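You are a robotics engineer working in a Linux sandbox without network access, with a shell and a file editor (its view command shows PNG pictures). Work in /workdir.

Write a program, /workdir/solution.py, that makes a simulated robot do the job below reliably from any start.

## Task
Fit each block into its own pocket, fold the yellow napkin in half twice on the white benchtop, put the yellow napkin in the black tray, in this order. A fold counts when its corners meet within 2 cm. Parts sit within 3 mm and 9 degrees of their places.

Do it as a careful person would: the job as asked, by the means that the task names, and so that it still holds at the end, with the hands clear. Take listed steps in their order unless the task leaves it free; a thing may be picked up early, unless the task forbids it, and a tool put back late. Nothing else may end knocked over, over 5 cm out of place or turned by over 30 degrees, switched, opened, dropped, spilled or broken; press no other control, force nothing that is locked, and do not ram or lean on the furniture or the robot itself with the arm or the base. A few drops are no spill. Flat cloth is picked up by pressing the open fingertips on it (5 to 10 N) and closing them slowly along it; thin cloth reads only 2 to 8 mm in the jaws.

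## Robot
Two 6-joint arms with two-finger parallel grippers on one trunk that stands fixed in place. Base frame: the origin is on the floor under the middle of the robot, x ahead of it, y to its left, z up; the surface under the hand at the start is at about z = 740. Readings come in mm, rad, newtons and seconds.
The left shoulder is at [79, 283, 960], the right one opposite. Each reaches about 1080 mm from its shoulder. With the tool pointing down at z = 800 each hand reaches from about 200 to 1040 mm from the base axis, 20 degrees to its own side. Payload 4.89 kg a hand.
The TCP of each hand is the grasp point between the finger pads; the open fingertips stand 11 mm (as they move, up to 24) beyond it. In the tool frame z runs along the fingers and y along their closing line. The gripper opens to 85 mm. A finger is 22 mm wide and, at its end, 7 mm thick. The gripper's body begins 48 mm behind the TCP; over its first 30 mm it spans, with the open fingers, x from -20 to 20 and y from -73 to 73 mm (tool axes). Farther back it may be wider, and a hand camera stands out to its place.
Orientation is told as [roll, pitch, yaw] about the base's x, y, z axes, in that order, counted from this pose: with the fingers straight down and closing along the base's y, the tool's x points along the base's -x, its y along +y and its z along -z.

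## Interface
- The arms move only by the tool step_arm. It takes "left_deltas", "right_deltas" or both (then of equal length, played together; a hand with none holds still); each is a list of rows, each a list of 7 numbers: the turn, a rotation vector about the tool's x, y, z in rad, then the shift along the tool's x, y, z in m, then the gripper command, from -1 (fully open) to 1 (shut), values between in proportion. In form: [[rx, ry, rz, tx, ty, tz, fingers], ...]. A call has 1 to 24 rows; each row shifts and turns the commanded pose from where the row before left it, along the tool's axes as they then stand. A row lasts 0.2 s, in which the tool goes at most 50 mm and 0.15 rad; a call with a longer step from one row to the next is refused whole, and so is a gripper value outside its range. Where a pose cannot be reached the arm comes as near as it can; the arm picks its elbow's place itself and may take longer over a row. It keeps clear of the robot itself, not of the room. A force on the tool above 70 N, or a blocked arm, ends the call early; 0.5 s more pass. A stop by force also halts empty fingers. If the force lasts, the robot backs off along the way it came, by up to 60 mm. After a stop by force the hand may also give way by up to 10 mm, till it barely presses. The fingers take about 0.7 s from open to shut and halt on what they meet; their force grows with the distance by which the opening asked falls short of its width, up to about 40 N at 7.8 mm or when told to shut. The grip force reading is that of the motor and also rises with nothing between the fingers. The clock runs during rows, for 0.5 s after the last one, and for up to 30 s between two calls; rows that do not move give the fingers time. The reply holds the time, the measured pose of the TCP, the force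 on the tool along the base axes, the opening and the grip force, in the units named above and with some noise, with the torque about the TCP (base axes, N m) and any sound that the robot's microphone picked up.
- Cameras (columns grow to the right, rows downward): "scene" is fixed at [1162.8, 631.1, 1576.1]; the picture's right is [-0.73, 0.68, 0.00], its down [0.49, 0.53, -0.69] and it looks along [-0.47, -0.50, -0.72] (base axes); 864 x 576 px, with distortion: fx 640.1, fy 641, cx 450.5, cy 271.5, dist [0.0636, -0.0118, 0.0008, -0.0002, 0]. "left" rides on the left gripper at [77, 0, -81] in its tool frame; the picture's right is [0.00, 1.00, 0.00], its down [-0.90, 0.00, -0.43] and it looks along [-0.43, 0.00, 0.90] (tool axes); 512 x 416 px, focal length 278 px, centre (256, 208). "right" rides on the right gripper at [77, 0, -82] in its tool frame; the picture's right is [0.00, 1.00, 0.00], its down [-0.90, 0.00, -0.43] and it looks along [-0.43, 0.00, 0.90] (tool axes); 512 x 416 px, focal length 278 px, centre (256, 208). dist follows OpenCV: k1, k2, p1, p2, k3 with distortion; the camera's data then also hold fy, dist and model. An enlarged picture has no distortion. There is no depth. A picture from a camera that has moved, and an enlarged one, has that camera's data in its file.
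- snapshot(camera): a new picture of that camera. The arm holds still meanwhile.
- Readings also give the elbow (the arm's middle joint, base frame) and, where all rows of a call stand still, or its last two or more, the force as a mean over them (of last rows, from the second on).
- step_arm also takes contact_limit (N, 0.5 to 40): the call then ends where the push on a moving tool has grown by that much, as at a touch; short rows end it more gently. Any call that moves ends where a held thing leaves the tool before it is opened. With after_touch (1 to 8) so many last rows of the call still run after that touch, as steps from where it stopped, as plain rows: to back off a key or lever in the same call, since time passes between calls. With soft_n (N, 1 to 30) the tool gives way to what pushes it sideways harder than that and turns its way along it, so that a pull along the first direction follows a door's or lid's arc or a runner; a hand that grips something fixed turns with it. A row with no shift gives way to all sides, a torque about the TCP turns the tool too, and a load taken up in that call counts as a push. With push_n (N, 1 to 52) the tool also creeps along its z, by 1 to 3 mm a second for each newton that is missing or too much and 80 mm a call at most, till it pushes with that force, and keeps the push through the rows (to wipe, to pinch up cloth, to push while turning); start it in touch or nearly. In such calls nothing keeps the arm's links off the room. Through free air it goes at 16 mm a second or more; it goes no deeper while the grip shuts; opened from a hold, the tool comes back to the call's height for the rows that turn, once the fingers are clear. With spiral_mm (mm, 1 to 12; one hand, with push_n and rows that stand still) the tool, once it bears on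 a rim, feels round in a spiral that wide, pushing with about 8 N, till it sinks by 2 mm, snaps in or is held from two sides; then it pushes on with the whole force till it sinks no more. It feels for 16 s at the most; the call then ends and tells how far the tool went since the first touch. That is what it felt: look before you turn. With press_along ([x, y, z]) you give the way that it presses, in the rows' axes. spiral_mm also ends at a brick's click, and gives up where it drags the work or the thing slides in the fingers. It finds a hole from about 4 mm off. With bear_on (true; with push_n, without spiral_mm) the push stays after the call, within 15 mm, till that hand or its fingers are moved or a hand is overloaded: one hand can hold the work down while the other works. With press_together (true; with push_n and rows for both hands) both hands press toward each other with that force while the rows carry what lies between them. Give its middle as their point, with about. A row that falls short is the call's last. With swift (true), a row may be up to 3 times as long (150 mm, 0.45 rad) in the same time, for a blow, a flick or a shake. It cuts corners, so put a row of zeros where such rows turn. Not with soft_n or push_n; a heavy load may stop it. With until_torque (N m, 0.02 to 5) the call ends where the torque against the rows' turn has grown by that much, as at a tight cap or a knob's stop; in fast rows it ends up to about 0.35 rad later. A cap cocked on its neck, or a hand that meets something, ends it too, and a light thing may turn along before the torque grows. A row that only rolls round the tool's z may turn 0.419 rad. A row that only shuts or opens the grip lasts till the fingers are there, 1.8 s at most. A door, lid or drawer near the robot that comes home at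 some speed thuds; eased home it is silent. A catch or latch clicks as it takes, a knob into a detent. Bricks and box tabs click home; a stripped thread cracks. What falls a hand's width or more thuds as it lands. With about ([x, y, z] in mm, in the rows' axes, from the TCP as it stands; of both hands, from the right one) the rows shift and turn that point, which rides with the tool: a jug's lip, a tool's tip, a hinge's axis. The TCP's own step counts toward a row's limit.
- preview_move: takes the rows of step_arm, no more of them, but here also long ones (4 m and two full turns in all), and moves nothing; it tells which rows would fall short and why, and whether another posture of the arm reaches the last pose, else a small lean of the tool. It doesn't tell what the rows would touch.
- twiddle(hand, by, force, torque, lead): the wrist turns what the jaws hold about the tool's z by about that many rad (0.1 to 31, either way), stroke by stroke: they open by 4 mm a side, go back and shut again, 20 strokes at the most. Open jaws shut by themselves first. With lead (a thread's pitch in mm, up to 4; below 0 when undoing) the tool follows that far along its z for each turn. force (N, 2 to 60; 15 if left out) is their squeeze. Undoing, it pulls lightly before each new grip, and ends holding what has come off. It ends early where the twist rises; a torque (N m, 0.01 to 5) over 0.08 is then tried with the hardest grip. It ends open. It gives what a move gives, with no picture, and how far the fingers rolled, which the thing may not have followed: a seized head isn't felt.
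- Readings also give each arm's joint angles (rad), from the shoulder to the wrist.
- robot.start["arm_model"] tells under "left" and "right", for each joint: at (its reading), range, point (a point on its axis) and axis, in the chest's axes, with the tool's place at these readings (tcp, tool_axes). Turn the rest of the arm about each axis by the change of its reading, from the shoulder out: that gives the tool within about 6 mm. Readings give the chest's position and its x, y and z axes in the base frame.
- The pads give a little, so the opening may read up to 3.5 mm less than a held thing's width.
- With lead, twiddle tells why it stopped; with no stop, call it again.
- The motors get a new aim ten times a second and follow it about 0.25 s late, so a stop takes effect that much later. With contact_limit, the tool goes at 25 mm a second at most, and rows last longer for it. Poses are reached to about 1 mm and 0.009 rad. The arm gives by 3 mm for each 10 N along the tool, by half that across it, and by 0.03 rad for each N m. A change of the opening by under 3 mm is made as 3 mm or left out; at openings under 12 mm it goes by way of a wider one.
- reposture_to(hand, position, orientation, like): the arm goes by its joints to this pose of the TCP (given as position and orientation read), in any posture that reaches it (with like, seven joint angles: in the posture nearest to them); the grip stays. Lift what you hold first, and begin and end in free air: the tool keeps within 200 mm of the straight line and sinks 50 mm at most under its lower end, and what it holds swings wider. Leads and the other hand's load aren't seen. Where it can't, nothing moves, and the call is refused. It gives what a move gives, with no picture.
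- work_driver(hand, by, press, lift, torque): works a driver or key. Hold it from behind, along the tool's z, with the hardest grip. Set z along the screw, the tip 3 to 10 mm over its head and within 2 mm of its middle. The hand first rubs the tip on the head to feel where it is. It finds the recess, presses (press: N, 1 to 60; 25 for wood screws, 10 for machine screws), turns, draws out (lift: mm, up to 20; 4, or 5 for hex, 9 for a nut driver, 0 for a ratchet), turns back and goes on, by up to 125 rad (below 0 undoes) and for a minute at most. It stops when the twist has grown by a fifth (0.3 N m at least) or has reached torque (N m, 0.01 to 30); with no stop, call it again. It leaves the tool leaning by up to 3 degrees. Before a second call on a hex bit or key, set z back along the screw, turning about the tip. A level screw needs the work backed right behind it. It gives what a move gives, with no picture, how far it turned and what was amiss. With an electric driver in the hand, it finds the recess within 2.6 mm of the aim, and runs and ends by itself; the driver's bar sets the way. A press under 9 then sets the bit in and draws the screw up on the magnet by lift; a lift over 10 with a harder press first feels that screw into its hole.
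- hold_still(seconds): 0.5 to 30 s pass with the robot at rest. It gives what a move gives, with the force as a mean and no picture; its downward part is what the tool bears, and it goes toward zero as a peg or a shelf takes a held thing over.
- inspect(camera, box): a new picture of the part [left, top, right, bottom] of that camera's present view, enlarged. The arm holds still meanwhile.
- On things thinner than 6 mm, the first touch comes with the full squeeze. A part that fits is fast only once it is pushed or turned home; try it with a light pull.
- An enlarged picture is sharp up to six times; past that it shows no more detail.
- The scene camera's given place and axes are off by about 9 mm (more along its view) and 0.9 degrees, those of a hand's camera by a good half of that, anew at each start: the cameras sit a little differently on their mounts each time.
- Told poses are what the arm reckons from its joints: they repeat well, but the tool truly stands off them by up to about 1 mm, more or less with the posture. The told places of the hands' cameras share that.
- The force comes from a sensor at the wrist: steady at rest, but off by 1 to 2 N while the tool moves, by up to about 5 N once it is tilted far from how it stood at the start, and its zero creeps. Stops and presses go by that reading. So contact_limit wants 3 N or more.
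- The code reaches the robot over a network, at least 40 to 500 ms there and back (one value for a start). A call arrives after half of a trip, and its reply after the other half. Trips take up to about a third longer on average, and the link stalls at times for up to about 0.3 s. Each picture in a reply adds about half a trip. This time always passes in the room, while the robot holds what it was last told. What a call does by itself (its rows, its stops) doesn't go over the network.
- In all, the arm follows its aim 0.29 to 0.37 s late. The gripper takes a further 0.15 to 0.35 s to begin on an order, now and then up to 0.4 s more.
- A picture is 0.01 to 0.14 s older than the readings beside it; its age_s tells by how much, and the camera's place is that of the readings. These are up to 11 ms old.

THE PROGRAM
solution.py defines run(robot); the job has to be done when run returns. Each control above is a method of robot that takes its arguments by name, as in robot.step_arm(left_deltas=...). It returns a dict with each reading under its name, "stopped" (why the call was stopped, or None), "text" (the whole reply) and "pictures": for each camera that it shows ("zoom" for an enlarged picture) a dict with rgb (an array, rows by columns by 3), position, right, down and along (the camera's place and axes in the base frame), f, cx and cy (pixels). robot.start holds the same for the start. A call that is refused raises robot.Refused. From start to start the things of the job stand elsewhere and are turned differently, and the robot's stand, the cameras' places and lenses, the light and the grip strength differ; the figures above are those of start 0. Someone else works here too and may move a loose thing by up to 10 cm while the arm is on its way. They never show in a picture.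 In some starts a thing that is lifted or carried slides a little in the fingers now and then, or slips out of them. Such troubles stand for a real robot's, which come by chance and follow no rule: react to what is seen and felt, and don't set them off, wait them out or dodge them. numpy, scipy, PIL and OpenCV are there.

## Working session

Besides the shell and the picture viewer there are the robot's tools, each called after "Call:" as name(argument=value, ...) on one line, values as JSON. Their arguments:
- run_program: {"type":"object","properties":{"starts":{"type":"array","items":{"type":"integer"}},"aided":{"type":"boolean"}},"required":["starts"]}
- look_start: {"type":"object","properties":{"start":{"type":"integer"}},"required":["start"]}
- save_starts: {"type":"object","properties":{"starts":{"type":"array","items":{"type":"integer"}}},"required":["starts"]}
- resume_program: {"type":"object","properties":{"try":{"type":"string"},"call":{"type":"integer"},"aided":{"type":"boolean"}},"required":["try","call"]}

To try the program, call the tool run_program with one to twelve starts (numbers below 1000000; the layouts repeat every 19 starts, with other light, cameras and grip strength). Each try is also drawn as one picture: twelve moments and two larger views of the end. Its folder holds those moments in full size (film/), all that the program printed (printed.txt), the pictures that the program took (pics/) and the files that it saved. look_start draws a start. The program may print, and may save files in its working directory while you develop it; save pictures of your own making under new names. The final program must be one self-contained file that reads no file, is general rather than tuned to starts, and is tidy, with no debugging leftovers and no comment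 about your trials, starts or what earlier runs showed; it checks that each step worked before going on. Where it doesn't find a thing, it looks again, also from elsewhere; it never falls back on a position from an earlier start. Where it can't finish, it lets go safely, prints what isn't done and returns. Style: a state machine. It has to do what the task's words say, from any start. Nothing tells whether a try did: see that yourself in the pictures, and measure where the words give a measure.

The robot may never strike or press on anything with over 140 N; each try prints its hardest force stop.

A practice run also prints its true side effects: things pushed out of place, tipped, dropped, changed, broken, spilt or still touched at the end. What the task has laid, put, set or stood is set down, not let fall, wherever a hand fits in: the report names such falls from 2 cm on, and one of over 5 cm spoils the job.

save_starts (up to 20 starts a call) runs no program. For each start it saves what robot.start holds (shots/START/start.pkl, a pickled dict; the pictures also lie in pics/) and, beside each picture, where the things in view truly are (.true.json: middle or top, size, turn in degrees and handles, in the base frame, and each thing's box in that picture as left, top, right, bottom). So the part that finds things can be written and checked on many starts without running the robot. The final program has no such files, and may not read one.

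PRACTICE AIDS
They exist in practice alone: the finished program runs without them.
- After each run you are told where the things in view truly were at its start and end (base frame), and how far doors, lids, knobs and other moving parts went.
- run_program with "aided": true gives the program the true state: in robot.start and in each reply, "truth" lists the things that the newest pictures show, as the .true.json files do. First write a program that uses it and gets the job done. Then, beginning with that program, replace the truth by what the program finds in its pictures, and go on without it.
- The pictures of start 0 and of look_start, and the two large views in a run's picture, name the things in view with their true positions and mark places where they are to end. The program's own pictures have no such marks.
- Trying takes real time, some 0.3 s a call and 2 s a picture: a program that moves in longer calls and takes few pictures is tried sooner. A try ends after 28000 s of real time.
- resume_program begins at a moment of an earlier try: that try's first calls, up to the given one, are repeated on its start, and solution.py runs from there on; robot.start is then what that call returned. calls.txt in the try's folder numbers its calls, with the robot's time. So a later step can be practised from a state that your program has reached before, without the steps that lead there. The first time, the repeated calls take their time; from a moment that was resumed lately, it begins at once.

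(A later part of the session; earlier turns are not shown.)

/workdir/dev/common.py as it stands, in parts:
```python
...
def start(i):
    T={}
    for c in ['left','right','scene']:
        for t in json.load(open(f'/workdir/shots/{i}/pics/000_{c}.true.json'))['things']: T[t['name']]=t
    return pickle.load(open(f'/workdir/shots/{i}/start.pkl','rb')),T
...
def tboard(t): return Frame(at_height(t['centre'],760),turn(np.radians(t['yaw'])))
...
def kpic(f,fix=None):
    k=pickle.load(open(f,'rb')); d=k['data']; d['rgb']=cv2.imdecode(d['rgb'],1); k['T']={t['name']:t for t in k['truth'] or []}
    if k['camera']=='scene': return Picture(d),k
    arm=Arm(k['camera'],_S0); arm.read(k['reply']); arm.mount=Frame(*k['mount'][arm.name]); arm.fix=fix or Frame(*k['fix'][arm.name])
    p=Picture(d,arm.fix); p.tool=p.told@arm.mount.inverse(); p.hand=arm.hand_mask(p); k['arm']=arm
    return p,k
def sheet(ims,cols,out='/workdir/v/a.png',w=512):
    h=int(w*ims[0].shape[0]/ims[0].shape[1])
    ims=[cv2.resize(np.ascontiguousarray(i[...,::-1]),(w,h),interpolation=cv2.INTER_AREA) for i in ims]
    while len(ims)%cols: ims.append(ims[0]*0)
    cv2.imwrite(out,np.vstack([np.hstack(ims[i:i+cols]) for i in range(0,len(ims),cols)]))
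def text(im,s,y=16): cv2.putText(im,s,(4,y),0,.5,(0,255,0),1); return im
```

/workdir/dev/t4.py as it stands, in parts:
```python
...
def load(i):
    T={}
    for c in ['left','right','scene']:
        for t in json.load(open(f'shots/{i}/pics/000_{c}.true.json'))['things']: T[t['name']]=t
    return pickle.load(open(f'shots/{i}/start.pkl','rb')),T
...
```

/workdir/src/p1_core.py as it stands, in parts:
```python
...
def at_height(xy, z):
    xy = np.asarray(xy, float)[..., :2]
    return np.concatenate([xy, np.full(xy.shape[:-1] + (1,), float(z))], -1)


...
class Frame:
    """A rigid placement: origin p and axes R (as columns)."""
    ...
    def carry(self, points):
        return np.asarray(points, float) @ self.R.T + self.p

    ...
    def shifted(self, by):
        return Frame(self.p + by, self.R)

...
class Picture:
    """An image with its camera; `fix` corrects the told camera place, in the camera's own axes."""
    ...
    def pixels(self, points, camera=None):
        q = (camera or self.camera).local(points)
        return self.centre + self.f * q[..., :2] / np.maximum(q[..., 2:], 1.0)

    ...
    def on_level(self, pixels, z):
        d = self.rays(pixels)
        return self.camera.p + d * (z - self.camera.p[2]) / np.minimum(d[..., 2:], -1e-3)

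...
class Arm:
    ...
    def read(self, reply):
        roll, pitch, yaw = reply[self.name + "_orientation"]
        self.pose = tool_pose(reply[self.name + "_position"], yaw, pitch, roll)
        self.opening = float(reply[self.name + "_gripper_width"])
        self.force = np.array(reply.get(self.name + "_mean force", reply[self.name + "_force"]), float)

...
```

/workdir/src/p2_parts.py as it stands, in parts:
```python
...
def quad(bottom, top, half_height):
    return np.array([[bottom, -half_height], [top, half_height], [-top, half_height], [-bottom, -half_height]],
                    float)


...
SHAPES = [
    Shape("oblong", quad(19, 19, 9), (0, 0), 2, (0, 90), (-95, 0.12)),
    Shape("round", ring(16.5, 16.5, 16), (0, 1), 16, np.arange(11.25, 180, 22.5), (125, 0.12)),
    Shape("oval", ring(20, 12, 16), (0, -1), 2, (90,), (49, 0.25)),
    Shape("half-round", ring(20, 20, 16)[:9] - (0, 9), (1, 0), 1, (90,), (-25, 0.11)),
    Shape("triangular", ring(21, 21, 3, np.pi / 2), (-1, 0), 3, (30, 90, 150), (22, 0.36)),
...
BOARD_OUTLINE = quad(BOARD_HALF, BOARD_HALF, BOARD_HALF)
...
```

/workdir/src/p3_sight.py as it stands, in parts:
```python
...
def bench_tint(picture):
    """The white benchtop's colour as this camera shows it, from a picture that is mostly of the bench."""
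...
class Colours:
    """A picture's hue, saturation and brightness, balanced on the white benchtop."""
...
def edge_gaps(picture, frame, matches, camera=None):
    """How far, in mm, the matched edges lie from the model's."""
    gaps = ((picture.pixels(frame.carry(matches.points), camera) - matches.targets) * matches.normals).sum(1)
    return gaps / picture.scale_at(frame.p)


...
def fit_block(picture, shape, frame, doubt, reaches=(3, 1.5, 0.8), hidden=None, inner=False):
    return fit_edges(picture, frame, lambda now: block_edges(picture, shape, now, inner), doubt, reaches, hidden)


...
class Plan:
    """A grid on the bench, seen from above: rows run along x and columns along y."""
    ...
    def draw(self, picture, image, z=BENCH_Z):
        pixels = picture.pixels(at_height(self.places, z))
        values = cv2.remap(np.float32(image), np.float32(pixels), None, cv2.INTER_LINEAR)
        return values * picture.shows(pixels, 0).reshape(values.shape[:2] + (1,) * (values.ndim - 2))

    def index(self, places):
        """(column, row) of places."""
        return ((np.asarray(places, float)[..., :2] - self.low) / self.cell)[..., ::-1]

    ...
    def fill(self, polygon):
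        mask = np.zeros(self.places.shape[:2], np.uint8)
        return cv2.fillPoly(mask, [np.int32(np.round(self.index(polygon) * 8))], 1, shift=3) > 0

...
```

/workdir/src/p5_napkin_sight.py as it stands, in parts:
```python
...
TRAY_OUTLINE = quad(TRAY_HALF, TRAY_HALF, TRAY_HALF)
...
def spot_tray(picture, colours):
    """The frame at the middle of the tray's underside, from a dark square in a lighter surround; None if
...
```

```bash
cd /workdir && for f in hooks common nh n2 sh u3 e3; do echo "#### $f"; cat dev/$f.py; done
```

```text
#### hooks
# ---- dev hooks
import pickle as _pk, time as _time, os as _os
_LOG=open('log.txt','w'); _T0=_time.time(); _N=[0]; _TRUTH={}; _NOW=[0.0]
def log(*a):
    print('[%d %.0fs/%.0f]'%(_N[0],_NOW[0],_time.time()-_T0),*[np.round(x,2).tolist() if isinstance(x,(np.ndarray,float,np.floating)) else x for x in a],file=_LOG,flush=True)
def _note(r):
    for t in r.get('truth',[]) or []: _TRUTH[t['name']]=t
_call=Rig.call
def _logged(self,control,**kw):
    _N[0]+=1
    r=_call(self,control,**kw); _note(r); _NOW[0]=r.get('t') or _NOW[0]
    if control not in('snapshot','inspect'):
        arms=[a for a in self.arms if a.name+'_deltas' in kw]
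        extra=[l for l in r['text'].split('\n') if not l.startswith(('t:','left_','right_','chest','left joints','right joints'))]
        log(' ',control,max([len(v) for k,v in kw.items() if k.endswith('deltas')]+[0]),{k:v for k,v in kw.items() if not k.endswith('deltas')} or '',
            *['%s p%s a%s f%s w%.1f'%(a.name[0],a.pose.p.tolist(),tool_angles(a.pose).round(3).tolist(),a.force.round(1).tolist(),a.opening) for a in arms],*[e[:200] for e in extra])
    else:
        name=list(r['pictures'])[0]; d=dict(r['pictures'][name]); 
        d['rgb']=cv2.imencode('.png',d['rgb'])[1]
        _os.makedirs('k',exist_ok=True)
        _pk.dump(dict(data=d,camera=kw['camera'],truth=r.get('truth'),reply={k:v for k,v in self.reply.items() if k not in('pictures','text','truth')},
                      fix={a.name:(a.fix.p,a.fix.R) for a in self.arms},mount={a.name:(a.mount.p,a.mount.R) for a in self.arms},tag=_TAG[0]),open('k/%03d.pkl'%_N[0],'wb'))
        log('  pic',kw['camera'],_TAG[0])
    return r
_TAG=['']
Rig.call=_logged
_init=Rig.__init__
def _init2(self,robot):
    _init(self,robot); _note(robot.start); log('begin',_time.strftime('%H:%M:%S'))
Rig.__init__=_init2
#### common
import json,pickle,glob,sys,os,time
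for _f in sorted(glob.glob('/workdir/src/p*.py')): exec(compile(open(_f).read(),_f,'exec'))
def start(i):
    T={}
    for c in ['left','right','scene']:
        for t in json.load(open(f'/workdir/shots/{i}/pics/000_{c}.true.json'))['things']: T[t['name']]=t
    return pickle.load(open(f'/workdir/shots/{i}/start.pkl','rb')),T
def tblock(sh,t):
    R=turn(np.radians(t['yaw'])); c=(sh.section.max(0)+sh.section.min(0))/2
    return Frame(np.array(t['centre'])-R@at_height(c,0),R)
def tboard(t): return Frame(at_height(t['centre'],760),turn(np.radians(t['yaw'])))
_S0=start(0)[0]
def kpic(f,fix=None):
    k=pickle.load(open(f,'rb')); d=k['data']; d['rgb']=cv2.imdecode(d['rgb'],1); k['T']={t['name']:t for t in k['truth'] or []}
    if k['camera']=='scene': return Picture(d),k
    arm=Arm(k['camera'],_S0); arm.read(k['reply']); arm.mount=Frame(*k['mount'][arm.name]); arm.fix=fix or Frame(*k['fix'][arm.name])
    p=Picture(d,arm.fix); p.tool=p.told@arm.mount.inverse(); p.hand=arm.hand_mask(p); k['arm']=arm
    return p,k
def sheet(ims,cols,out='/workdir/v/a.png',w=512):
    h=int(w*ims[0].shape[0]/ims[0].shape[1])
    ims=[cv2.resize(np.ascontiguousarray(i[...,::-1]),(w,h),interpolation=cv2.INTER_AREA) for i in ims]
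    while len(ims)%cols: ims.append(ims[0]*0)
    cv2.imwrite(out,np.vstack([np.hstack(ims[i:i+cols]) for i in range(0,len(ims),cols)]))
def text(im,s,y=16): cv2.putText(im,s,(4,y),0,.5,(0,255,0),1); return im
#### nh
# ---- napkin experiment helpers
def nap(): return _TRUTH['yellow napkin']
def own(): return np.array(nap()['own_corners'])
def lognap(tag):
    n=nap(); O=own(); log('NAP',tag,np.int32(O).tolist(),'open',n['lies_open'],'top',n['top_z'],'sides',length(O-np.roll(O,1,0)).round().tolist(),{k:v for k,v in n.items() if k not in('name','centre','corners','top_z','own_corners','lies_open','box')})
def shot(rig,tag,pts=None):
    _TAG[0]=tag; rig.overview(pts); lognap(tag)
def prelude(robot):
    rig=Rig(robot); L,R=rig.arms; S=Scene(rig); _TAG[0]='pre'
    rig.park(R); S.find_board(); S.calibrate(); S.find_front(); rig.park(L); S.find_tray(); rig.park(R)
    tb=_TRUTH['block board']; tr=np.array(_TRUTH['kit tray']['top'])
    log('PRE board',S.board.p[:2]-tb['centre'][:2],'tray',(S.tray.p-tr)[:2],S.tray.yaw,'front',S.front-tr[0]+190,'fix',L.fix.p)
    for s in SHAPES:
        t=_TRUTH.get(s.name+' block')
        if t: S.blocks[s]=Frame(t['centre'],turn(np.radians(t['yaw'])))
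    return rig,S,NapkinHands(rig,S)
#### n2
def run(robot):
    rig,S,H=prelude(robot); L,R=rig.arms; rng=np.random.default_rng(0)
    hint=np.array(nap()['centre'][:2]); log('lane',H.lane())
    for k in range(5):
        _TAG[0]='look'; L.order=85
        cloth=S.look_at_napkin(hint); lognap('look%d'%k); hint=cloth.middle
        log('CLOTH area',cloth.area/330**2,'hems',[(h.span,h.cornered) for h in cloth.hems])
        if cloth.area>0.96*330**2 or k==4: break
        pairs=spreading_pairs(cloth,rng,5); log('PAIR',*pairs[0])
        try:
            log('SPAN',H.spread(pairs)); hint=H.lane()
        except Trouble as e:
            log('TROUBLE',e)
            if H.holds:
                rig.move({a:[a.pose.shifted([0,0,800-a.pose.p[2]])] for a in H.holds},step=25); H.let_go()
        rig.park(R)
#### sh
import sys,pickle,glob,numpy as np,cv2
# sh.py cols width run[,run..] sel[,sel..]   sel = number or tag prefix ; run = 005_10
cols,w=int(sys.argv[1]),int(sys.argv[2]); ims=[]
for r in sys.argv[3].split(','):
    a,b=r.split('_'); d=f'runs/{int(a):03d}_start{b}'
    for f in sorted(glob.glob(d+'/k/*.pkl')):
        k=pickle.load(open(f,'rb')); n=int(f.split('/')[-1][:-4])
        if any((s.isdigit() and int(s)==n) or (not s.isdigit() and k['tag'].startswith(s)) or s=='all' for s in sys.argv[4].split(',')):
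            im=cv2.imdecode(k['data']['rgb'],1)[...,::-1].copy()
            im=np.uint8(np.clip(im*(225/max(40,np.percentile(im,99))),0,255))
            dd=k['data']; R=np.column_stack([dd['right'],dd['down'],dd['along']])
            for t in k['truth'] or []:
                if 'own_corners' in t and len(sys.argv)<6:
                    for i,c in enumerate(t['own_corners']):
                        q=(np.array(c)-dd['position'])@R
                        if q[2]>10:
                            p=(int(dd['cx']+dd['f']*q[0]/q[2]),int(dd['cy']+dd['f']*q[1]/q[2]))
                            cv2.circle(im,p,4,(0,0,255),1); cv2.putText(im,str(i),(p[0]+4,p[1]-4),0,.5,(0,0,255),1)
            im=cv2.resize(im,(w,int(w*416/512)),interpolation=cv2.INTER_AREA)
            cv2.putText(im,f"{b} {n} {k['tag']}",(4,14),0,.45,(0,255,0),1); ims.append(im)
while len(ims)%cols: ims.append(ims[0]*0)
cv2.imwrite('v/a.png',np.vstack([np.hstack(ims[i:i+cols]) for i in range(0,len(ims),cols)]))
#### u3
exec(open('dev/common.py').read())
def drawc(p,cl,tint,T=None,size=400):
    im=cl.plan.draw(p,p.rgb/tint,742); im=np.uint8(np.clip(im*225/np.percentile(im,98),0,255))
    ix=lambda q:np.int32(np.round(cl.plan.index(q)))
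    cv2.polylines(im,[ix(cl.outline)],True,(0,0,0),1)
    for i,h in enumerate(cl.hems):
        cv2.polylines(im,[ix(h.points)],False,(0,200,0) if i else (255,0,255),2)
        for e,c in zip((0,-1),h.cornered):
            if c: cv2.circle(im,tuple(ix(h.points[e])),5,(0,0,255),1)
    if T:
        for i,c in enumerate(T['own_corners']):
            q=tuple(ix(p.on_level(p.pixels(np.array(c)),742))); cv2.circle(im,q,2,(255,0,0),-1); cv2.putText(im,str(i),(q[0]+3,q[1]-3),0,.45,(255,0,0),1)
    return text(im,' '.join('%d'%h.span for h in cl.hems)+' A%.2f'%(cl.area/330**2),12)
if __name__=='__main__':
  ims=[]
  for r in sys.argv[2].split(','):
    a,b=r.split('_'); d=f'runs/{int(a):03d}_start{b}'
    for f in sorted(glob.glob(d+'/k/*.pkl')):
        k=pickle.load(open(f,'rb')); n=int(f[-7:-4])
        if k['camera']=='scene' or not any(k['tag'].startswith(s) or s==str(n) for s in sys.argv[3].split(',')): continue
        p,k=kpic(f); tint=k.get('tint'); T=k['T'].get('yellow napkin')
        if tint is None: tint=bench_tint(Picture(start(int(b)%19)[0]['pictures'][k['camera']]))
        c=np.array(T['centre'][:2]) if T else p.on_level(p.size/2,740)[:2]
        ex=blocks_mask(p,{s:tblock(s,k['T'][s.name+' block']) for s in SHAPES if s.name+' block' in k['T']})
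        if 'block board' in k['T']: ex|=p.outline_mask(tboard(k['T']['block board']).carry(BOARD_CORNERS*1.03))
        t=time.time(); cl=Cloth(p,Colours(p,tint),Plan(c-230,c+230,1.25),ex)
        ims.append(text(drawc(p,cl,tint,T),f'{b} {n} {k["tag"]}',360))
  sheet(ims,int(sys.argv[1]),w=int(sys.argv[4]) if len(sys.argv)>4 else 320)
#### e3
def tframe(t,dz=0):
    return Frame(np.array(t['centre'])+[0,0,dz],turn(np.radians(t['yaw'])))
def run(robot):
    rig=Rig(robot); L,R=rig.arms
    rig.go({L:[tool_pose([560,150,1000])],R:[tool_pose([420,-250,900],np.pi/2,-0.7)]})
    rig.view(R)
    rig.view(R,L.pose.carry(box_corners((-90,120),(-70,70),(-170,30))))
    rig.go({R:[tool_pose([450,-430,1050])]})
    rig.overview()
    B=tframe(_TRUTH['block board'],10)
    for p in [(B.p[0]-200,B.p[1]+150,1100),(B.p[0]-200,B.p[1]-100,1100)]:
        rig.go({L:[tool_pose(p)]},rest=1); _TAG[0]='survey'; rig.view(L)
    for yaw,back in [(0,170),(1.5,170),(-1.5,170),(0,260)]:
        pose=tool_pose(B.p,yaw+L.posture(tool_pose(B.p))[0]).backed(back)
        rig.go({L:[pose]},rest=1); _TAG[0]='calib'; rig.view(L,B.carry(BOARD_CORNERS*1.15))
    done=[]
    for sh in SHAPES:
        rig.overview()
        P={s:tframe(_TRUTH[s.name+' block']) for s in SHAPES}; B=tframe(_TRUTH['block board'],10)
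        pts=np.vstack([B.carry(BOARD_POINTS)]+[P[s].carry(BLOCK_POINTS[s]) for s in SHAPES if s is not sh])
        g=choose_grip(L,list(upright_holds(sh)),P[sh],[sh.seat(B,w) for w in range(sh.ways)],pts,pts)
        if g is None: log('no grip',sh.name); continue
        log('GRIP',sh.name,g.width,g.opening,g.cost,tool_angles(g.hold))
        pick=P[sh]@g.hold; L.order=g.opening
        rig.go({L:rig.crossing(L,pick.backed(LOOK_BACK),850)},rest=1)
        _TAG[0]='look '+sh.name; rig.view(L,P[sh].carry(sh.corners*1.8))
        P[sh]=tframe(_TRUTH[sh.name+' block']); pick=P[sh]@g.hold
        rig.go({L:[pick.backed(25),pick]},step=(40,12),rest=1)
        rig.set_fingers({L:0})
        hold=P[sh].inverse()@L.pose
        rig.go({L:[L.pose.raised(55)]},step=25)
        _TAG[0]='held '+sh.name; rig.view(L,(L.pose@hold.inverse()).carry(sh.corners*1.4))
        place=g.goal@hold
        rig.go({L:rig.crossing(L,place.raised(POCKET_DEPTH+HOVER),L.pose.p[2])},rest=1)
        _TAG[0]='hover '+sh.name; rig.view(L,(L.pose@hold.inverse()).carry(sh.corners*1.4)); log(_TRUTH[sh.name+' block'],'goal',g.goal.p,np.degrees(g.goal.yaw))
        rig.view(L,B.carry(BOARD_CORNERS))
        stop=rig.move({L:[place.raised(-6)]},step=2.5,contact_limit=4)
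        left=L.pose.p[2]-place.p[2]; log('LEFT',left)
        if left>6:
            r=rig.call('step_arm',left_deltas=[L.still()]*3,push_n=10,spiral_mm=3,press_along=(-L.pose.R[2]).tolist())
            log('SPIRAL',L.pose.p-place.p)
        rig.set_fingers({L:g.width+7})
        rig.go({L:[L.pose.raised(60)]},step=25)
        _TAG[0]='after '+sh.name; rig.view(L,B.carry(BOARD_CORNERS)); log('END',_TRUTH[sh.name+' block'],_TRUTH['block board'])
    log('end',_time.strftime('%H:%M:%S'))
```

```bash
cd /workdir && cat > dev/v1.py <<'E'
exec(open('dev/common.py').read())
p,k=kpic('runs/006_start8/k/078.pkl'); T=k['T']['yellow napkin']; print(T)
c=np.array(T['centre'][:2]); pl=Plan(c-220,c+220,0.55)
im=pl.draw(p,p.rgb,742); im=np.uint8(np.clip(im*235/np.percentile(im,98),0,255))
for i,q in enumerate(T['own_corners']):
    q=tuple(np.int32(pl.index(q))); cv2.circle(im,q,4,(255,0,0),1); cv2.putText(im,str(i),(q[0]+5,q[1]-5),0,.6,(255,0,0),1)
cv2.imwrite('v/a.png',im[...,::-1])
E
python3 dev/v1.py; grep -h "NAP\|CLOTH\|SPAN\|TROUBLE" runs/006_start8/log.txt | cut -c1-260
```

```text
{'name': 'yellow napkin', 'centre': [607.0, -223.0, 742.0], 'corners': [[449.0, -375.0, 763.0], [765.0, -396.0, 741.0], [777.0, -64.0, 741.0], [451.0, -54.0, 756.0]], 'top_z': 763.0, 'own_corners': [[451.0, -54.0, 756.0], [449.0, -375.0, 763.0], [765.0, -396.0, 741.0], [777.0, -64.0, 741.0]], 'lies_open': 0.96}
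[44 69s/81] NAP look0 [[520, -143, 740], [470, -244, 741], [606, -360, 741], [575, -145, 741]] open 0.28 top 809.0 sides [55.0, 113.0, 179.0, 217.0] {}
[44 69s/81] CLOTH area 0.39 hems [(112.5, (True, False)), (100.0, (False, False)), (85.0, (False, False)), (50.0, (False, False)), (45.0, (False, False))]
[55 110s/211] SPAN 268.86
[63 124s/223] NAP look1 [[605, 28, 741], [676, -264, 741], [488, -344, 741], [513, -67, 741]] open 0.67 top 774.0 sides [132.0, 301.0, 204.0, 278.0] {}
[63 124s/223] CLOTH area 0.94 hems [(392.5, (False, False)), (202.5, (False, False)), (80.0, (False, False)), (60.0, (False, False)), (42.5, (False, True))]
[74 161s/326] SPAN 261.97
[78 168s/335] NAP look2 [[451, -54, 756], [449, -375, 763], [765, -396, 741], [777, -64, 741]] open 0.96 top 763.0 sides [326.0, 321.0, 317.0, 332.0] {}
[78 168s/335] CLOTH area 1.38 hems [(335.0, (True, True)), (335.0, (True, True)), (330.0, (False, True)), (320.0, (False, True))]
```

View /workdir/v/a.png

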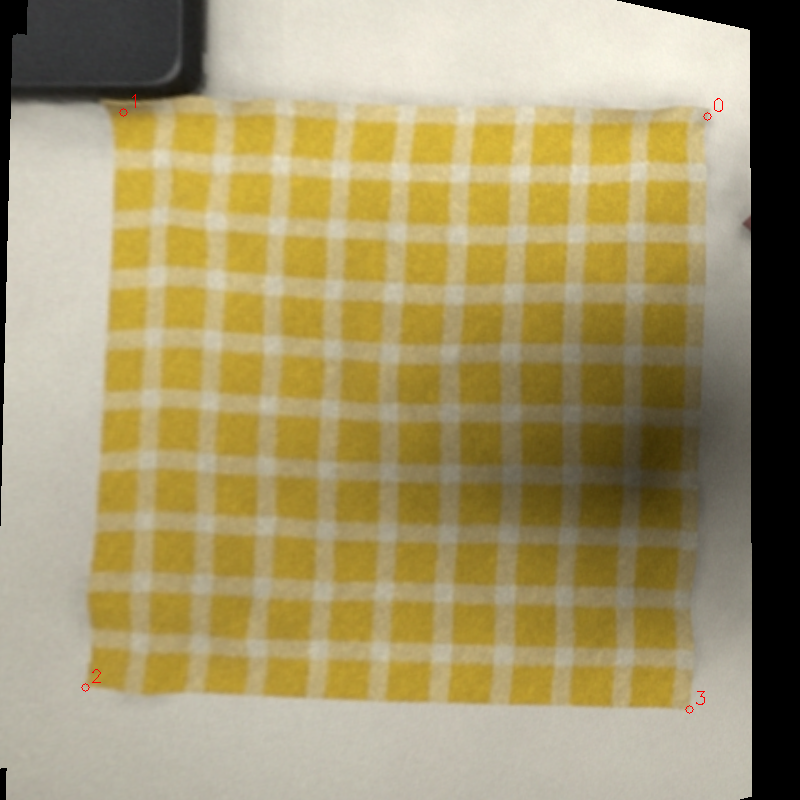

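```bash
cd /workdir && grep -h -B3 -A2 "left the tool\|holds no cloth" runs/005_*/log.txt runs/006_*/log.txt | cut -c1-250 | head -50; grep -c "left the tool" runs/00*/log.txt | grep -v ":0"
```

```text
[31 79s/289]   step_arm 18  l p[646.5, -21.0, 784.2] a[-1.709, 0.004, 0.002] f[-0.2, 0.1, 0.1] w38.1 r p[484.6, -96.2, 785.8] a[0.099, 0.004, 0.002] f[-0.9, -0.6, 0.5] w38.5
[32 81s/297]   step_arm 7 {'contact_limit': 5} l p[646.2, -21.3, 763.9] a[-1.718, -0.0, -0.007] f[0.8, -0.2, 0.1] w38.1 r p[485.8, -96.3, 764.8] a[0.098, 0.002, -0.002] f[-0.5, -0.4, 1.5] w36.6 stopped in row 7 (right hand): the force on the tool cha
[33 90s/333]   step_arm 7 {'push_n': 7} l p[645.9, -22.0, 764.7] a[-1.714, 0.002, -0.002] f[-1.6, -0.6, 6.7] w1.9 r p[485.7, -95.4, 767.0] a[0.099, -0.009, -0.003] f[-0.2, 0.2, 7.2] w7.0
[34 91s/339]   step_arm 4  l p[645.8, -21.8, 831.7] a[-1.714, 0.002, -0.002] f[-0.5, -1.0, -0.4] w1.9 r p[485.2, -96.0, 833.2] a[0.099, -0.007, -0.002] f[-1.4, -0.2, 0.0] w0.0 stopped in row 3 (right hand): the held thing left the tool; the commanded
--
[15 33s/115]   step_arm 13  r p[805.0, -203.6, 784.4] a[-0.021, 0.002, 0.0] f[0.1, -0.2, -0.2] w38.0
[16 35s/121]   step_arm 7 {'contact_limit': 5} r p[805.7, -203.1, 763.7] a[-0.021, 0.002, 0.0] f[-0.3, 0.0, 1.5] w38.0 stopped in row 7 (right hand): the force on the tool changed by as much as was asked; the commanded pose now lies on the row's line
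[17 38s/133]   step_arm 7 {'push_n': 7} r p[806.1, -203.6, 764.7] a[-0.021, -0.0, -0.002] f[-0.2, 0.2, 6.8] w0.0
[18 39s/137]   step_arm 3  r p[805.7, -203.5, 790.7] a[-0.021, 0.002, 0.0] f[0.6, -0.1, -0.3] w0.0 stopped in row 3 (right hand): the held thing left the tool; the commanded pose is now the measured one
--
[31 64s/88]   step_arm 7 {'push_n': 7.0, 'press_along': [0.19866933079506122, -0.0, 0.9800665778412416]} l p[866.6, -9.7, 766.1] a[-1.705, -0.202, -0.003] f[-0.4, 1.7, 7.0] w2.0
[32 65s/92]   step_arm 7 {'contact_limit': 4} r p[841.8, -203.7, 777.8] a[0.646, -0.002, -0.007] f[-1.0, 1.1, 2.7] w41.2 stopped in row 3 (right hand): the force on the tool changed by as much as was asked; the commanded pose now lies on the row's li
[33 78s/124]   step_arm 7 {'push_n': 7.0, 'press_along': [-0.0, -0.0, 1.0]} r p[842.0, -203.7, 776.7] a[0.641, -0.004, -0.007] f[-0.0, -0.0, 6.7] w27.6
[34 78s/129]   step_arm 2  l p[866.7, -9.9, 785.2] a[-1.703, -0.201, -0.005] f[-0.2, -0.1, -0.2] w2.0 r p[842.1, -204.1, 792.7] a[0.644, 0.003, -0.009] f[-0.3, -0.4, -0.3] w27.6 stopped in row 2 (right hand): the held thing left the tool; the command
[34 78s/129] TROUBLE the left hand ended 1 mm short (stopped in row 2 (right hand): the held thing left the tool; the commanded pose is now the measured one)
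[35 79s/132]   step_arm 1  l p[866.4, -9.9, 800.0] a[-1.703, -0.201, -0.005] f[0.0, 0.1, 0.6] w2.0 r p[842.0, -204.1, 799.6] a[0.644, 0.003, -0.007] f[-0.3, 0.0, -0.5] w27.6
[36 81s/136]   step_arm 2  l p[866.4, -9.9, 800.1] a[-1.703, -0.201, -0.005] f[-0.1, 0.1, 0.5] w38.0 r p[842.0, -204.0, 799.7] a[0.644, 0.003, -0.007] f[-0.3, -0.1, -0.5] w38.4
--
[31 61s/84]   step_arm 7 {'push_n': 7.0, 'press_along': [-0.0, -0.0, 1.0]} l p[742.8, -5.1, 764.6] a[-1.525, 0.002, -0.002] f[-1.2, 0.4, 7.1] w1.6 r p[751.7, -190.0, 766.1] a[1.619, -0.001, 0.002] f[-0.8, -0.4, 6.9] w2.6
[32 62s/88]   step_arm 2  l p[742.6, -4.5, 780.4] a[-1.525, 0.004, -0.004] f[0.4, 0.0, -0.4] w1.6 r p[751.6, -189.7, 782.7] a[1.619, -0.001, 0.0] f[-0.1, 0.0, -0.8] w2.6
[33 66s/102]   step_arm 17  l p[888.1, 41.8, 1122.6] a[-1.587, -0.115, 0.389] f[0.6, -0.4, -1.2] w1.3 r p[891.0, -139.9, 1123.0] a[1.574, -0.049, -0.291] f[0.4, -0.3, -1.5] w2.6
[34 69s/108]   step_arm 21 {'contact_limit': 3.5} l p[889.6, 85.1, 1122.5] a[-1.583, -0.087, 0.353] f[0.4, -0.7, -1.0] w0.0 r p[892.2, -183.1, 1123.2] a[1.574, -0.033, -0.258] f[0.0, 0.5, -1.2] w2.6 stopped in row 10 (left hand): the held thing left 
[34 69s/108] TROUBLE the left hand holds no cloth
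[35 72s/124]   step_arm 13  l p[889.9, 85.2, 800.3] a[-1.583, -0.087, 0.353] f[-0.1, 0.1, -0.7] w0.0 r p[892.3, -182.6, 800.6] a[1.574, -0.033, -0.256] f[0.2, 0.2, -0.7] w2.6
[36 74s/132]   step_arm 2  l p[889.7, 85.2, 800.0] a[-1.583, -0.087, 0.353] f[0.1, -0.2, -0.6] w38.1 r p[892.3, -182.7, 800.6] a[1.574, -0.033, -0.256] f[0.2, 0.1, -0.7] w38.4
--
[60 136s/312]   step_arm 4  l p[731.4, -54.7, 775.9] a[-2.513, -0.0, 0.0] f[-0.1, -0.1, 0.1] w38.1 r p[544.8, -190.8, 774.6] a[1.428, 0.002, 0.002] f[0.5, 0.0, 0.0] w37.8
[61 137s/317]   step_arm 6 {'contact_limit': 4} l p[731.1, -54.6, 764.9] a[-2.504, -0.0, 0.0] f[0.0, -0.2, 0.1] w38.1 r p[544.9, -190.6, 764.7] a[1.433, -0.004, -0.002] f[0.1, 0.3, 1.1] w38.1 stopped in row 5 (right hand): the force on the tool chang
[62 145s/340]   step_arm 7 {'push_n': 7.0, 'press_along': [-0.0, -0.0, 1.0]} l p[732.3, -55.0, 764.5] a[-2.503, 0.003, -0.004] f[-1.0, -0.5, 6.8] w2.6 r p[545.8, -191.3, 765.9] a[1.433, -0.005, -0.002] f[-0.2, -0.0, 7.0] w0.0
[63 146s/343]   step_arm 2  l p[731.1, -54.9, 780.2] a[-2.503, 0.002, -0.005] f[-0.4, -0.3, 0.4] w2.6 r p[544.8, -191.0, 782.8] a[1.433, -0.005, -0.002] f[0.2, -0.1, -1.2] w0.0 stopped in row 2 (right hand): the held thing left the tool; the commande
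[63 146s/343] TROUBLE the left hand ended 4 mm short (stopped in row 2 (right hand): the held thing left the tool; the commanded pose is now the measured one)
[64 147s/346]   step_arm 1  l p[731.1, -54.8, 799.7] a[-2.503, -0.0, -0.005] f[0.0, -0.3, -0.2] w2.6 r p[545.1, -191.0, 800.1] a[1.433, -0.005, -0.002] f[0.5, 0.1, -0.8] w0.0
[65 149s/348]   step_arm 2  l p[731.1, -54.9, 799.7] a[-2.503, -0.0, -0.005] f[-0.0, -0.2, -0.2] w38.4 r p[545.1, -190.9, 800.1] a[1.433, -0.005, 0.0] f[0.5, 0.1, -0.9] w38.1
--
[30 54s/49]   step_arm 6 {'contact_limit': 4} l p[768.2, -51.9, 764.3] a[-1.014, -0.003, 0.002] f[-0.3, 0.5, 0.7] w38.9 r p[868.4, -213.1, 764.1] a[2.131, -0.0, -0.002] f[1.0, 1.0, -0.4] w38.1 stopped in row 5 (left hand): the force on the tool chang
[31 58s/66]   step_arm 7 {'push_n': 7.0, 'press_along': [-0.0, -0.0, 1.0]} l p[767.5, -52.3, 765.5] a[-1.009, -0.002, -0.002] f[-0.6, 0.0, 6.9] w0.0 r p[870.0, -212.8, 764.8] a[2.131, -0.0, -0.005] f[-0.1, -0.1, 6.8] w2.4
[32 59s/73]   step_arm 2  l p[767.3, -52.0, 781.0] a[-1.009, -0.0, -0.002] f[-0.2, 0.1, -0.7] w0.0 r p[868.9, -213.3, 780.1] a[2.131, -0.0, -0.004] f[0.8, 0.3, -1.0] w2.4
[32 59s/73] TROUBLE the left hand holds no cloth
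[33 60s/77]   step_arm 1  l p[767.2, -52.0, 800.6] a[-1.009, -0.0, -0.002] f[-0.5, 0.4, -1.1] w0.0 r p[868.6, -213.3, 799.8] a[2.131, -0.0, -0.004] f[0.8, 0.0, -0.4] w2.4
[34 62s/84]   step_arm 2  l p[767.3, -52.0, 800.8] a[-1.009, -0.0, -0.002] f[-0.4, 0.2, -1.1] w38.1 r p[868.7, -213.2, 800.0] a[2.131, -0.0, -0.004] f[0.6, -0.1, -0.2] w38.1
runs/005_start1/log.txt:1
runs/005_start12/log.txt:1
runs/006_start0/log.txt:2
runs/006_start2/log.txt:3
```

```bash
cd /workdir && cat > dev/v2.py <<'E'
exec(open('dev/common.py').read())
ims=[]
for i in range(19):
    s,T=start(i); tr=np.array(T['kit tray']['top']); B=tboard(T['block board']); n=T['yellow napkin']
    pl=Plan((150,-650),(1150,650),3.5); im=np.full(pl.places.shape[:2]+(3,),255,np.uint8)
    im[pl.places[...,0]<tr[0]-200]=150
    im[pl.fill(TRAY_OUTLINE+tr[:2])]=0; im[pl.fill(B.carry(at_height(BOARD_OUTLINE,0))[:,:2])]=(200,150,100)
    im[pl.fill(np.array(n['corners'])[:,:2])]=(240,210,0)
    for sh in SHAPES:
        t=T.get(sh.name+' block')
        if t: cv2.circle(im,tuple(np.int32(pl.index(t['centre']))),4,(255,0,0),-1)
    for y in (-420,420): cv2.circle(im,tuple(np.int32(pl.index([60,y]))),int(924/3.5),(0,0,255),1)
    im=np.ascontiguousarray(im[::-1,::-1]); text(im,f'{i} tr {tr[0]:.0f},{tr[1]:.0f}'); ims.append(im)
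sheet(ims,5,w=280)
E
python3 dev/v2.py
```

```text
(no output)
```

View /workdir/v/a.png

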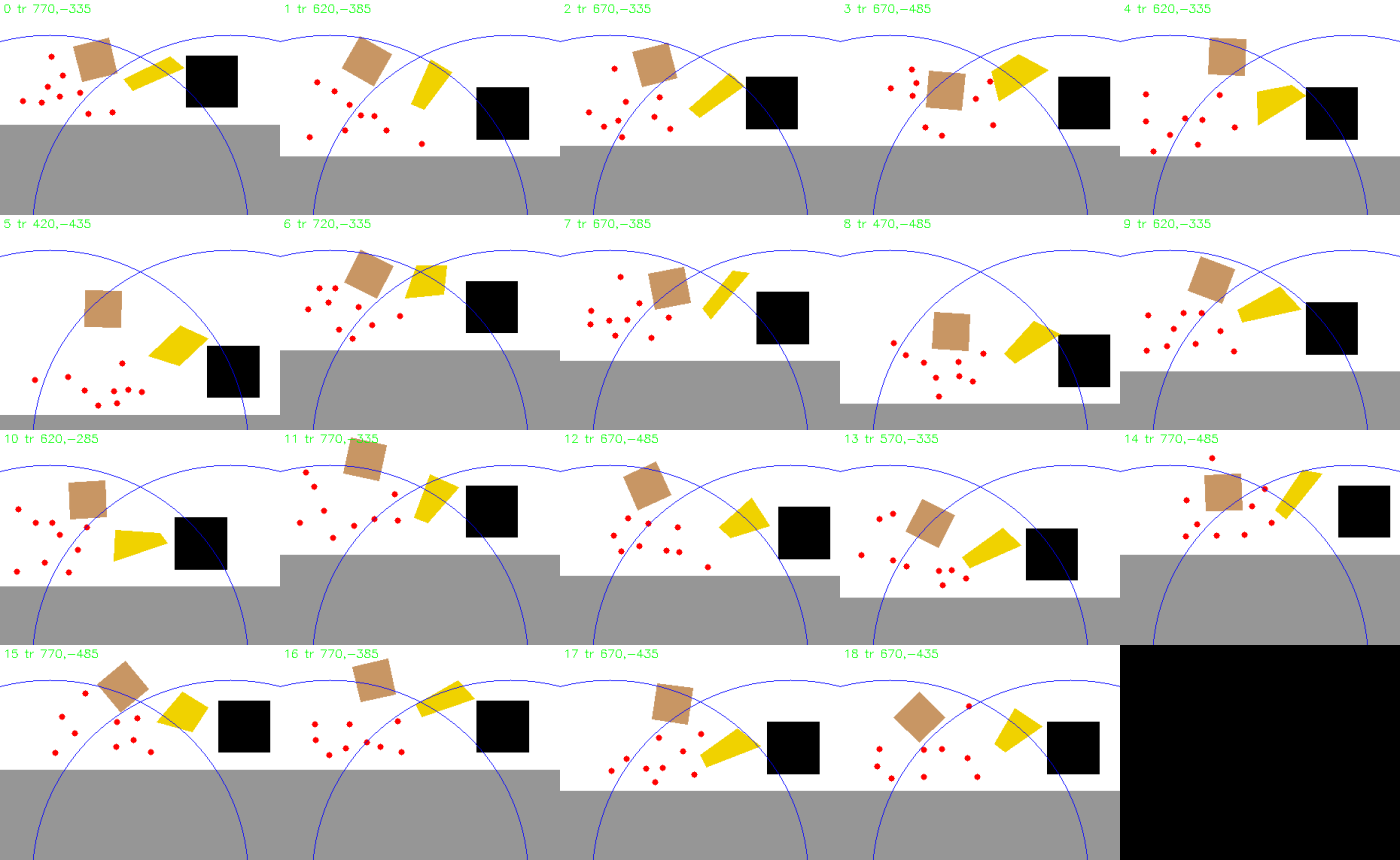

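```bash
cd /workdir && ls runs | tr '\n' ' '; grep -h "pic left look" runs/006_start{0,2,9,10,14}/log.txt | cut -d' ' -f1 | tr '\n' ' '; python3 - <<'E'
exec(open('/workdir/dev/common.py').read())
ims=[]
for s in (0,2,9,10,14,8):
    fs=[f for f in sorted(glob.glob(f'runs/006_start{s}/k/*.pkl')) if pickle.load(open(f,'rb'))['tag']=='look']
    p,k=kpic(fs[0]); im=np.uint8(np.clip(p.rgb*(235/np.percentile(p.rgb,98)),0,255))
    t=k['T'].get('kit tray')
    if t:
        if s==0: print(t)
        for z in (740,770):
            cv2.polylines(im,[np.int32(p.pixels(at_height(TRAY_OUTLINE+t['top'][:2],z)))],True,(255,0,0),1)
    ims.append(text(im,str(s)))
sheet(ims,3,w=440)
E
```

```text
002_start0 003_start13 003_start3 003_start5 003_start8 004_start0 004_start11 004_start15 004_start4 004_start5 005_start1 005_start10 005_start12 005_start13 005_start18 005_start5 005_start8 006_start0 006_start10 006_start12 006_start14 006_start16 006_start2 006_start4 006_start7 006_start8 006_start9 [26 [27 [40 [41 [57 [58 [26 [27 [40 [41 [57 [58 [69 [70 [84 [86 [87 [26 [27 [42 [43 [45 [47 [48 [63 [65 [66 [68 [69 [83 [84 [99 [100 [26 [27 [41 [42 [26 [27 [41 [43 [45 [47 {'name': 'kit tray', 'top': [770.0, -335.0, 744.0], 'size': [234.0, 234.0], 'yaw': -90.0}
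```

View /workdir/v/a.png

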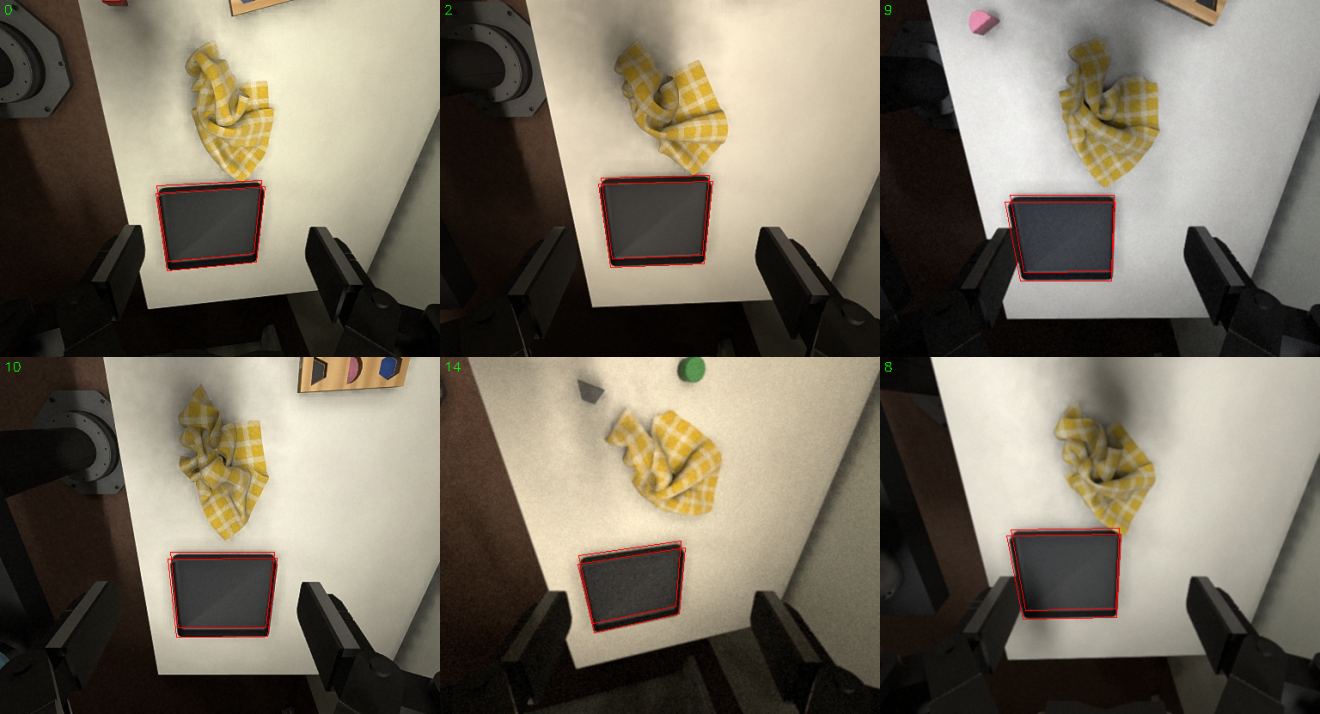

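```bash
cd /workdir && python3 - <<'E'
exec(open('/workdir/dev/common.py').read())
data=[]
for s in (0,2,9,10,14,4,7,12,16):
    fs=[f for f in sorted(glob.glob(f'runs/006_start{s}/k/*.pkl')) if pickle.load(open(f,'rb'))['tag']=='look']
    p,k=kpic(fs[0]); t=k['T'].get('kit tray')
    data.append((s,p,Frame(at_height(t['top'],740)),bench_tint(Picture(start(s)[0]['pictures']['left']))))
class Sh: pass
for top,bot,h in ((120,120,30),(120,112,30),(120,106,30),(118,110,30),(122,110,30),(120,110,25),(120,110,35),(120,116,30)):
    sh=Sh(); sh.corners=np.vstack([at_height(quad(top,top,top),h),at_height(quad(bot,bot,bot),0)])
    r=[]
    for s,p,F,tint in data:
        f=fit_block(p,sh,F.shifted([4,-5,0]),on_level(8,.05),(12,8,5,3))
        r.append([f.support,*(f.frame.p-F.p)[:2],np.abs(edge_gaps(p,f.frame,f.matches)).mean()])
    print(top,bot,h,np.mean(r,0).round(2),np.std(r,0).round(2))
for s,p,F,tint in data:
    t=time.time(); g=spot_tray(p,Colours(p,tint)); print(s,g and ((g.p-F.p).round(),round(g.yaw,2)),round(time.time()-t,2))
p=Picture(start(5)[0]['pictures']['right']); 
s,p,F,tint=data[3]; px=np.int32(p.pixels(F.p)); im=p.rgb[px[1]-75:px[1]+75,px[0]-90:px[0]+90]
im2=Picture(start(5)[0]['pictures']['scene']); t=start(5)[1]['kit tray']; px=np.int32(im2.pixels(np.array(t['top'])))
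sheet([np.uint8(np.clip(255*(cv2.resize(x,None,fx=3,fy=3,interpolation=cv2.INTER_CUBIC)/255)**.5,0,255)) for x in (im,im2.rgb[px[1]-60:px[1]+60,px[0]-72:px[0]+72])],2,w=420)
E
```

```text
120 120 30 [ 0.56  0.4  -3.33  1.8 ] [0.07 1.04 1.39 0.27]
120 112 30 [0.79 0.39 4.43 1.05] [0.06 1.06 1.4  0.19]
120 106 30 [ 0.61  0.16 -1.3   1.64] [0.07 0.91 2.55 0.18]
118 110 30 [0.64 0.29 1.22 1.47] [0.07 1.48 3.   0.26]
122 110 30 [0.69 1.2  5.12 1.12] [0.14 2.76 3.1  0.54]
120 110 25 [ 0.76  0.23 -3.71  1.18] [0.12 0.87 2.18 0.33]
120 110 35 [0.69 0.96 5.46 1.3 ] [0.12 2.03 3.25 0.41]
120 116 30 [0.76 0.4  0.83 1.16] [0.13 1.05 1.47 0.29]
0 (array([ 0., -3.,  0.]), 0.0) 0.15
2 (array([0., 1., 0.]), 0.0) 0.14
9 (array([2., 1., 0.]), 0.0) 0.14
10 (array([ 2., -5.,  0.]), 0.0) 0.14
14 (array([ 0., -5.,  0.]), 0.0) 0.14
4 (array([-2.,  1.,  0.]), 0.0) 0.14
7 (array([0., 3., 0.]), 0.0) 0.14
12 (array([ 0., -1.,  0.]), 0.0) 0.14
16 None 0.15
```

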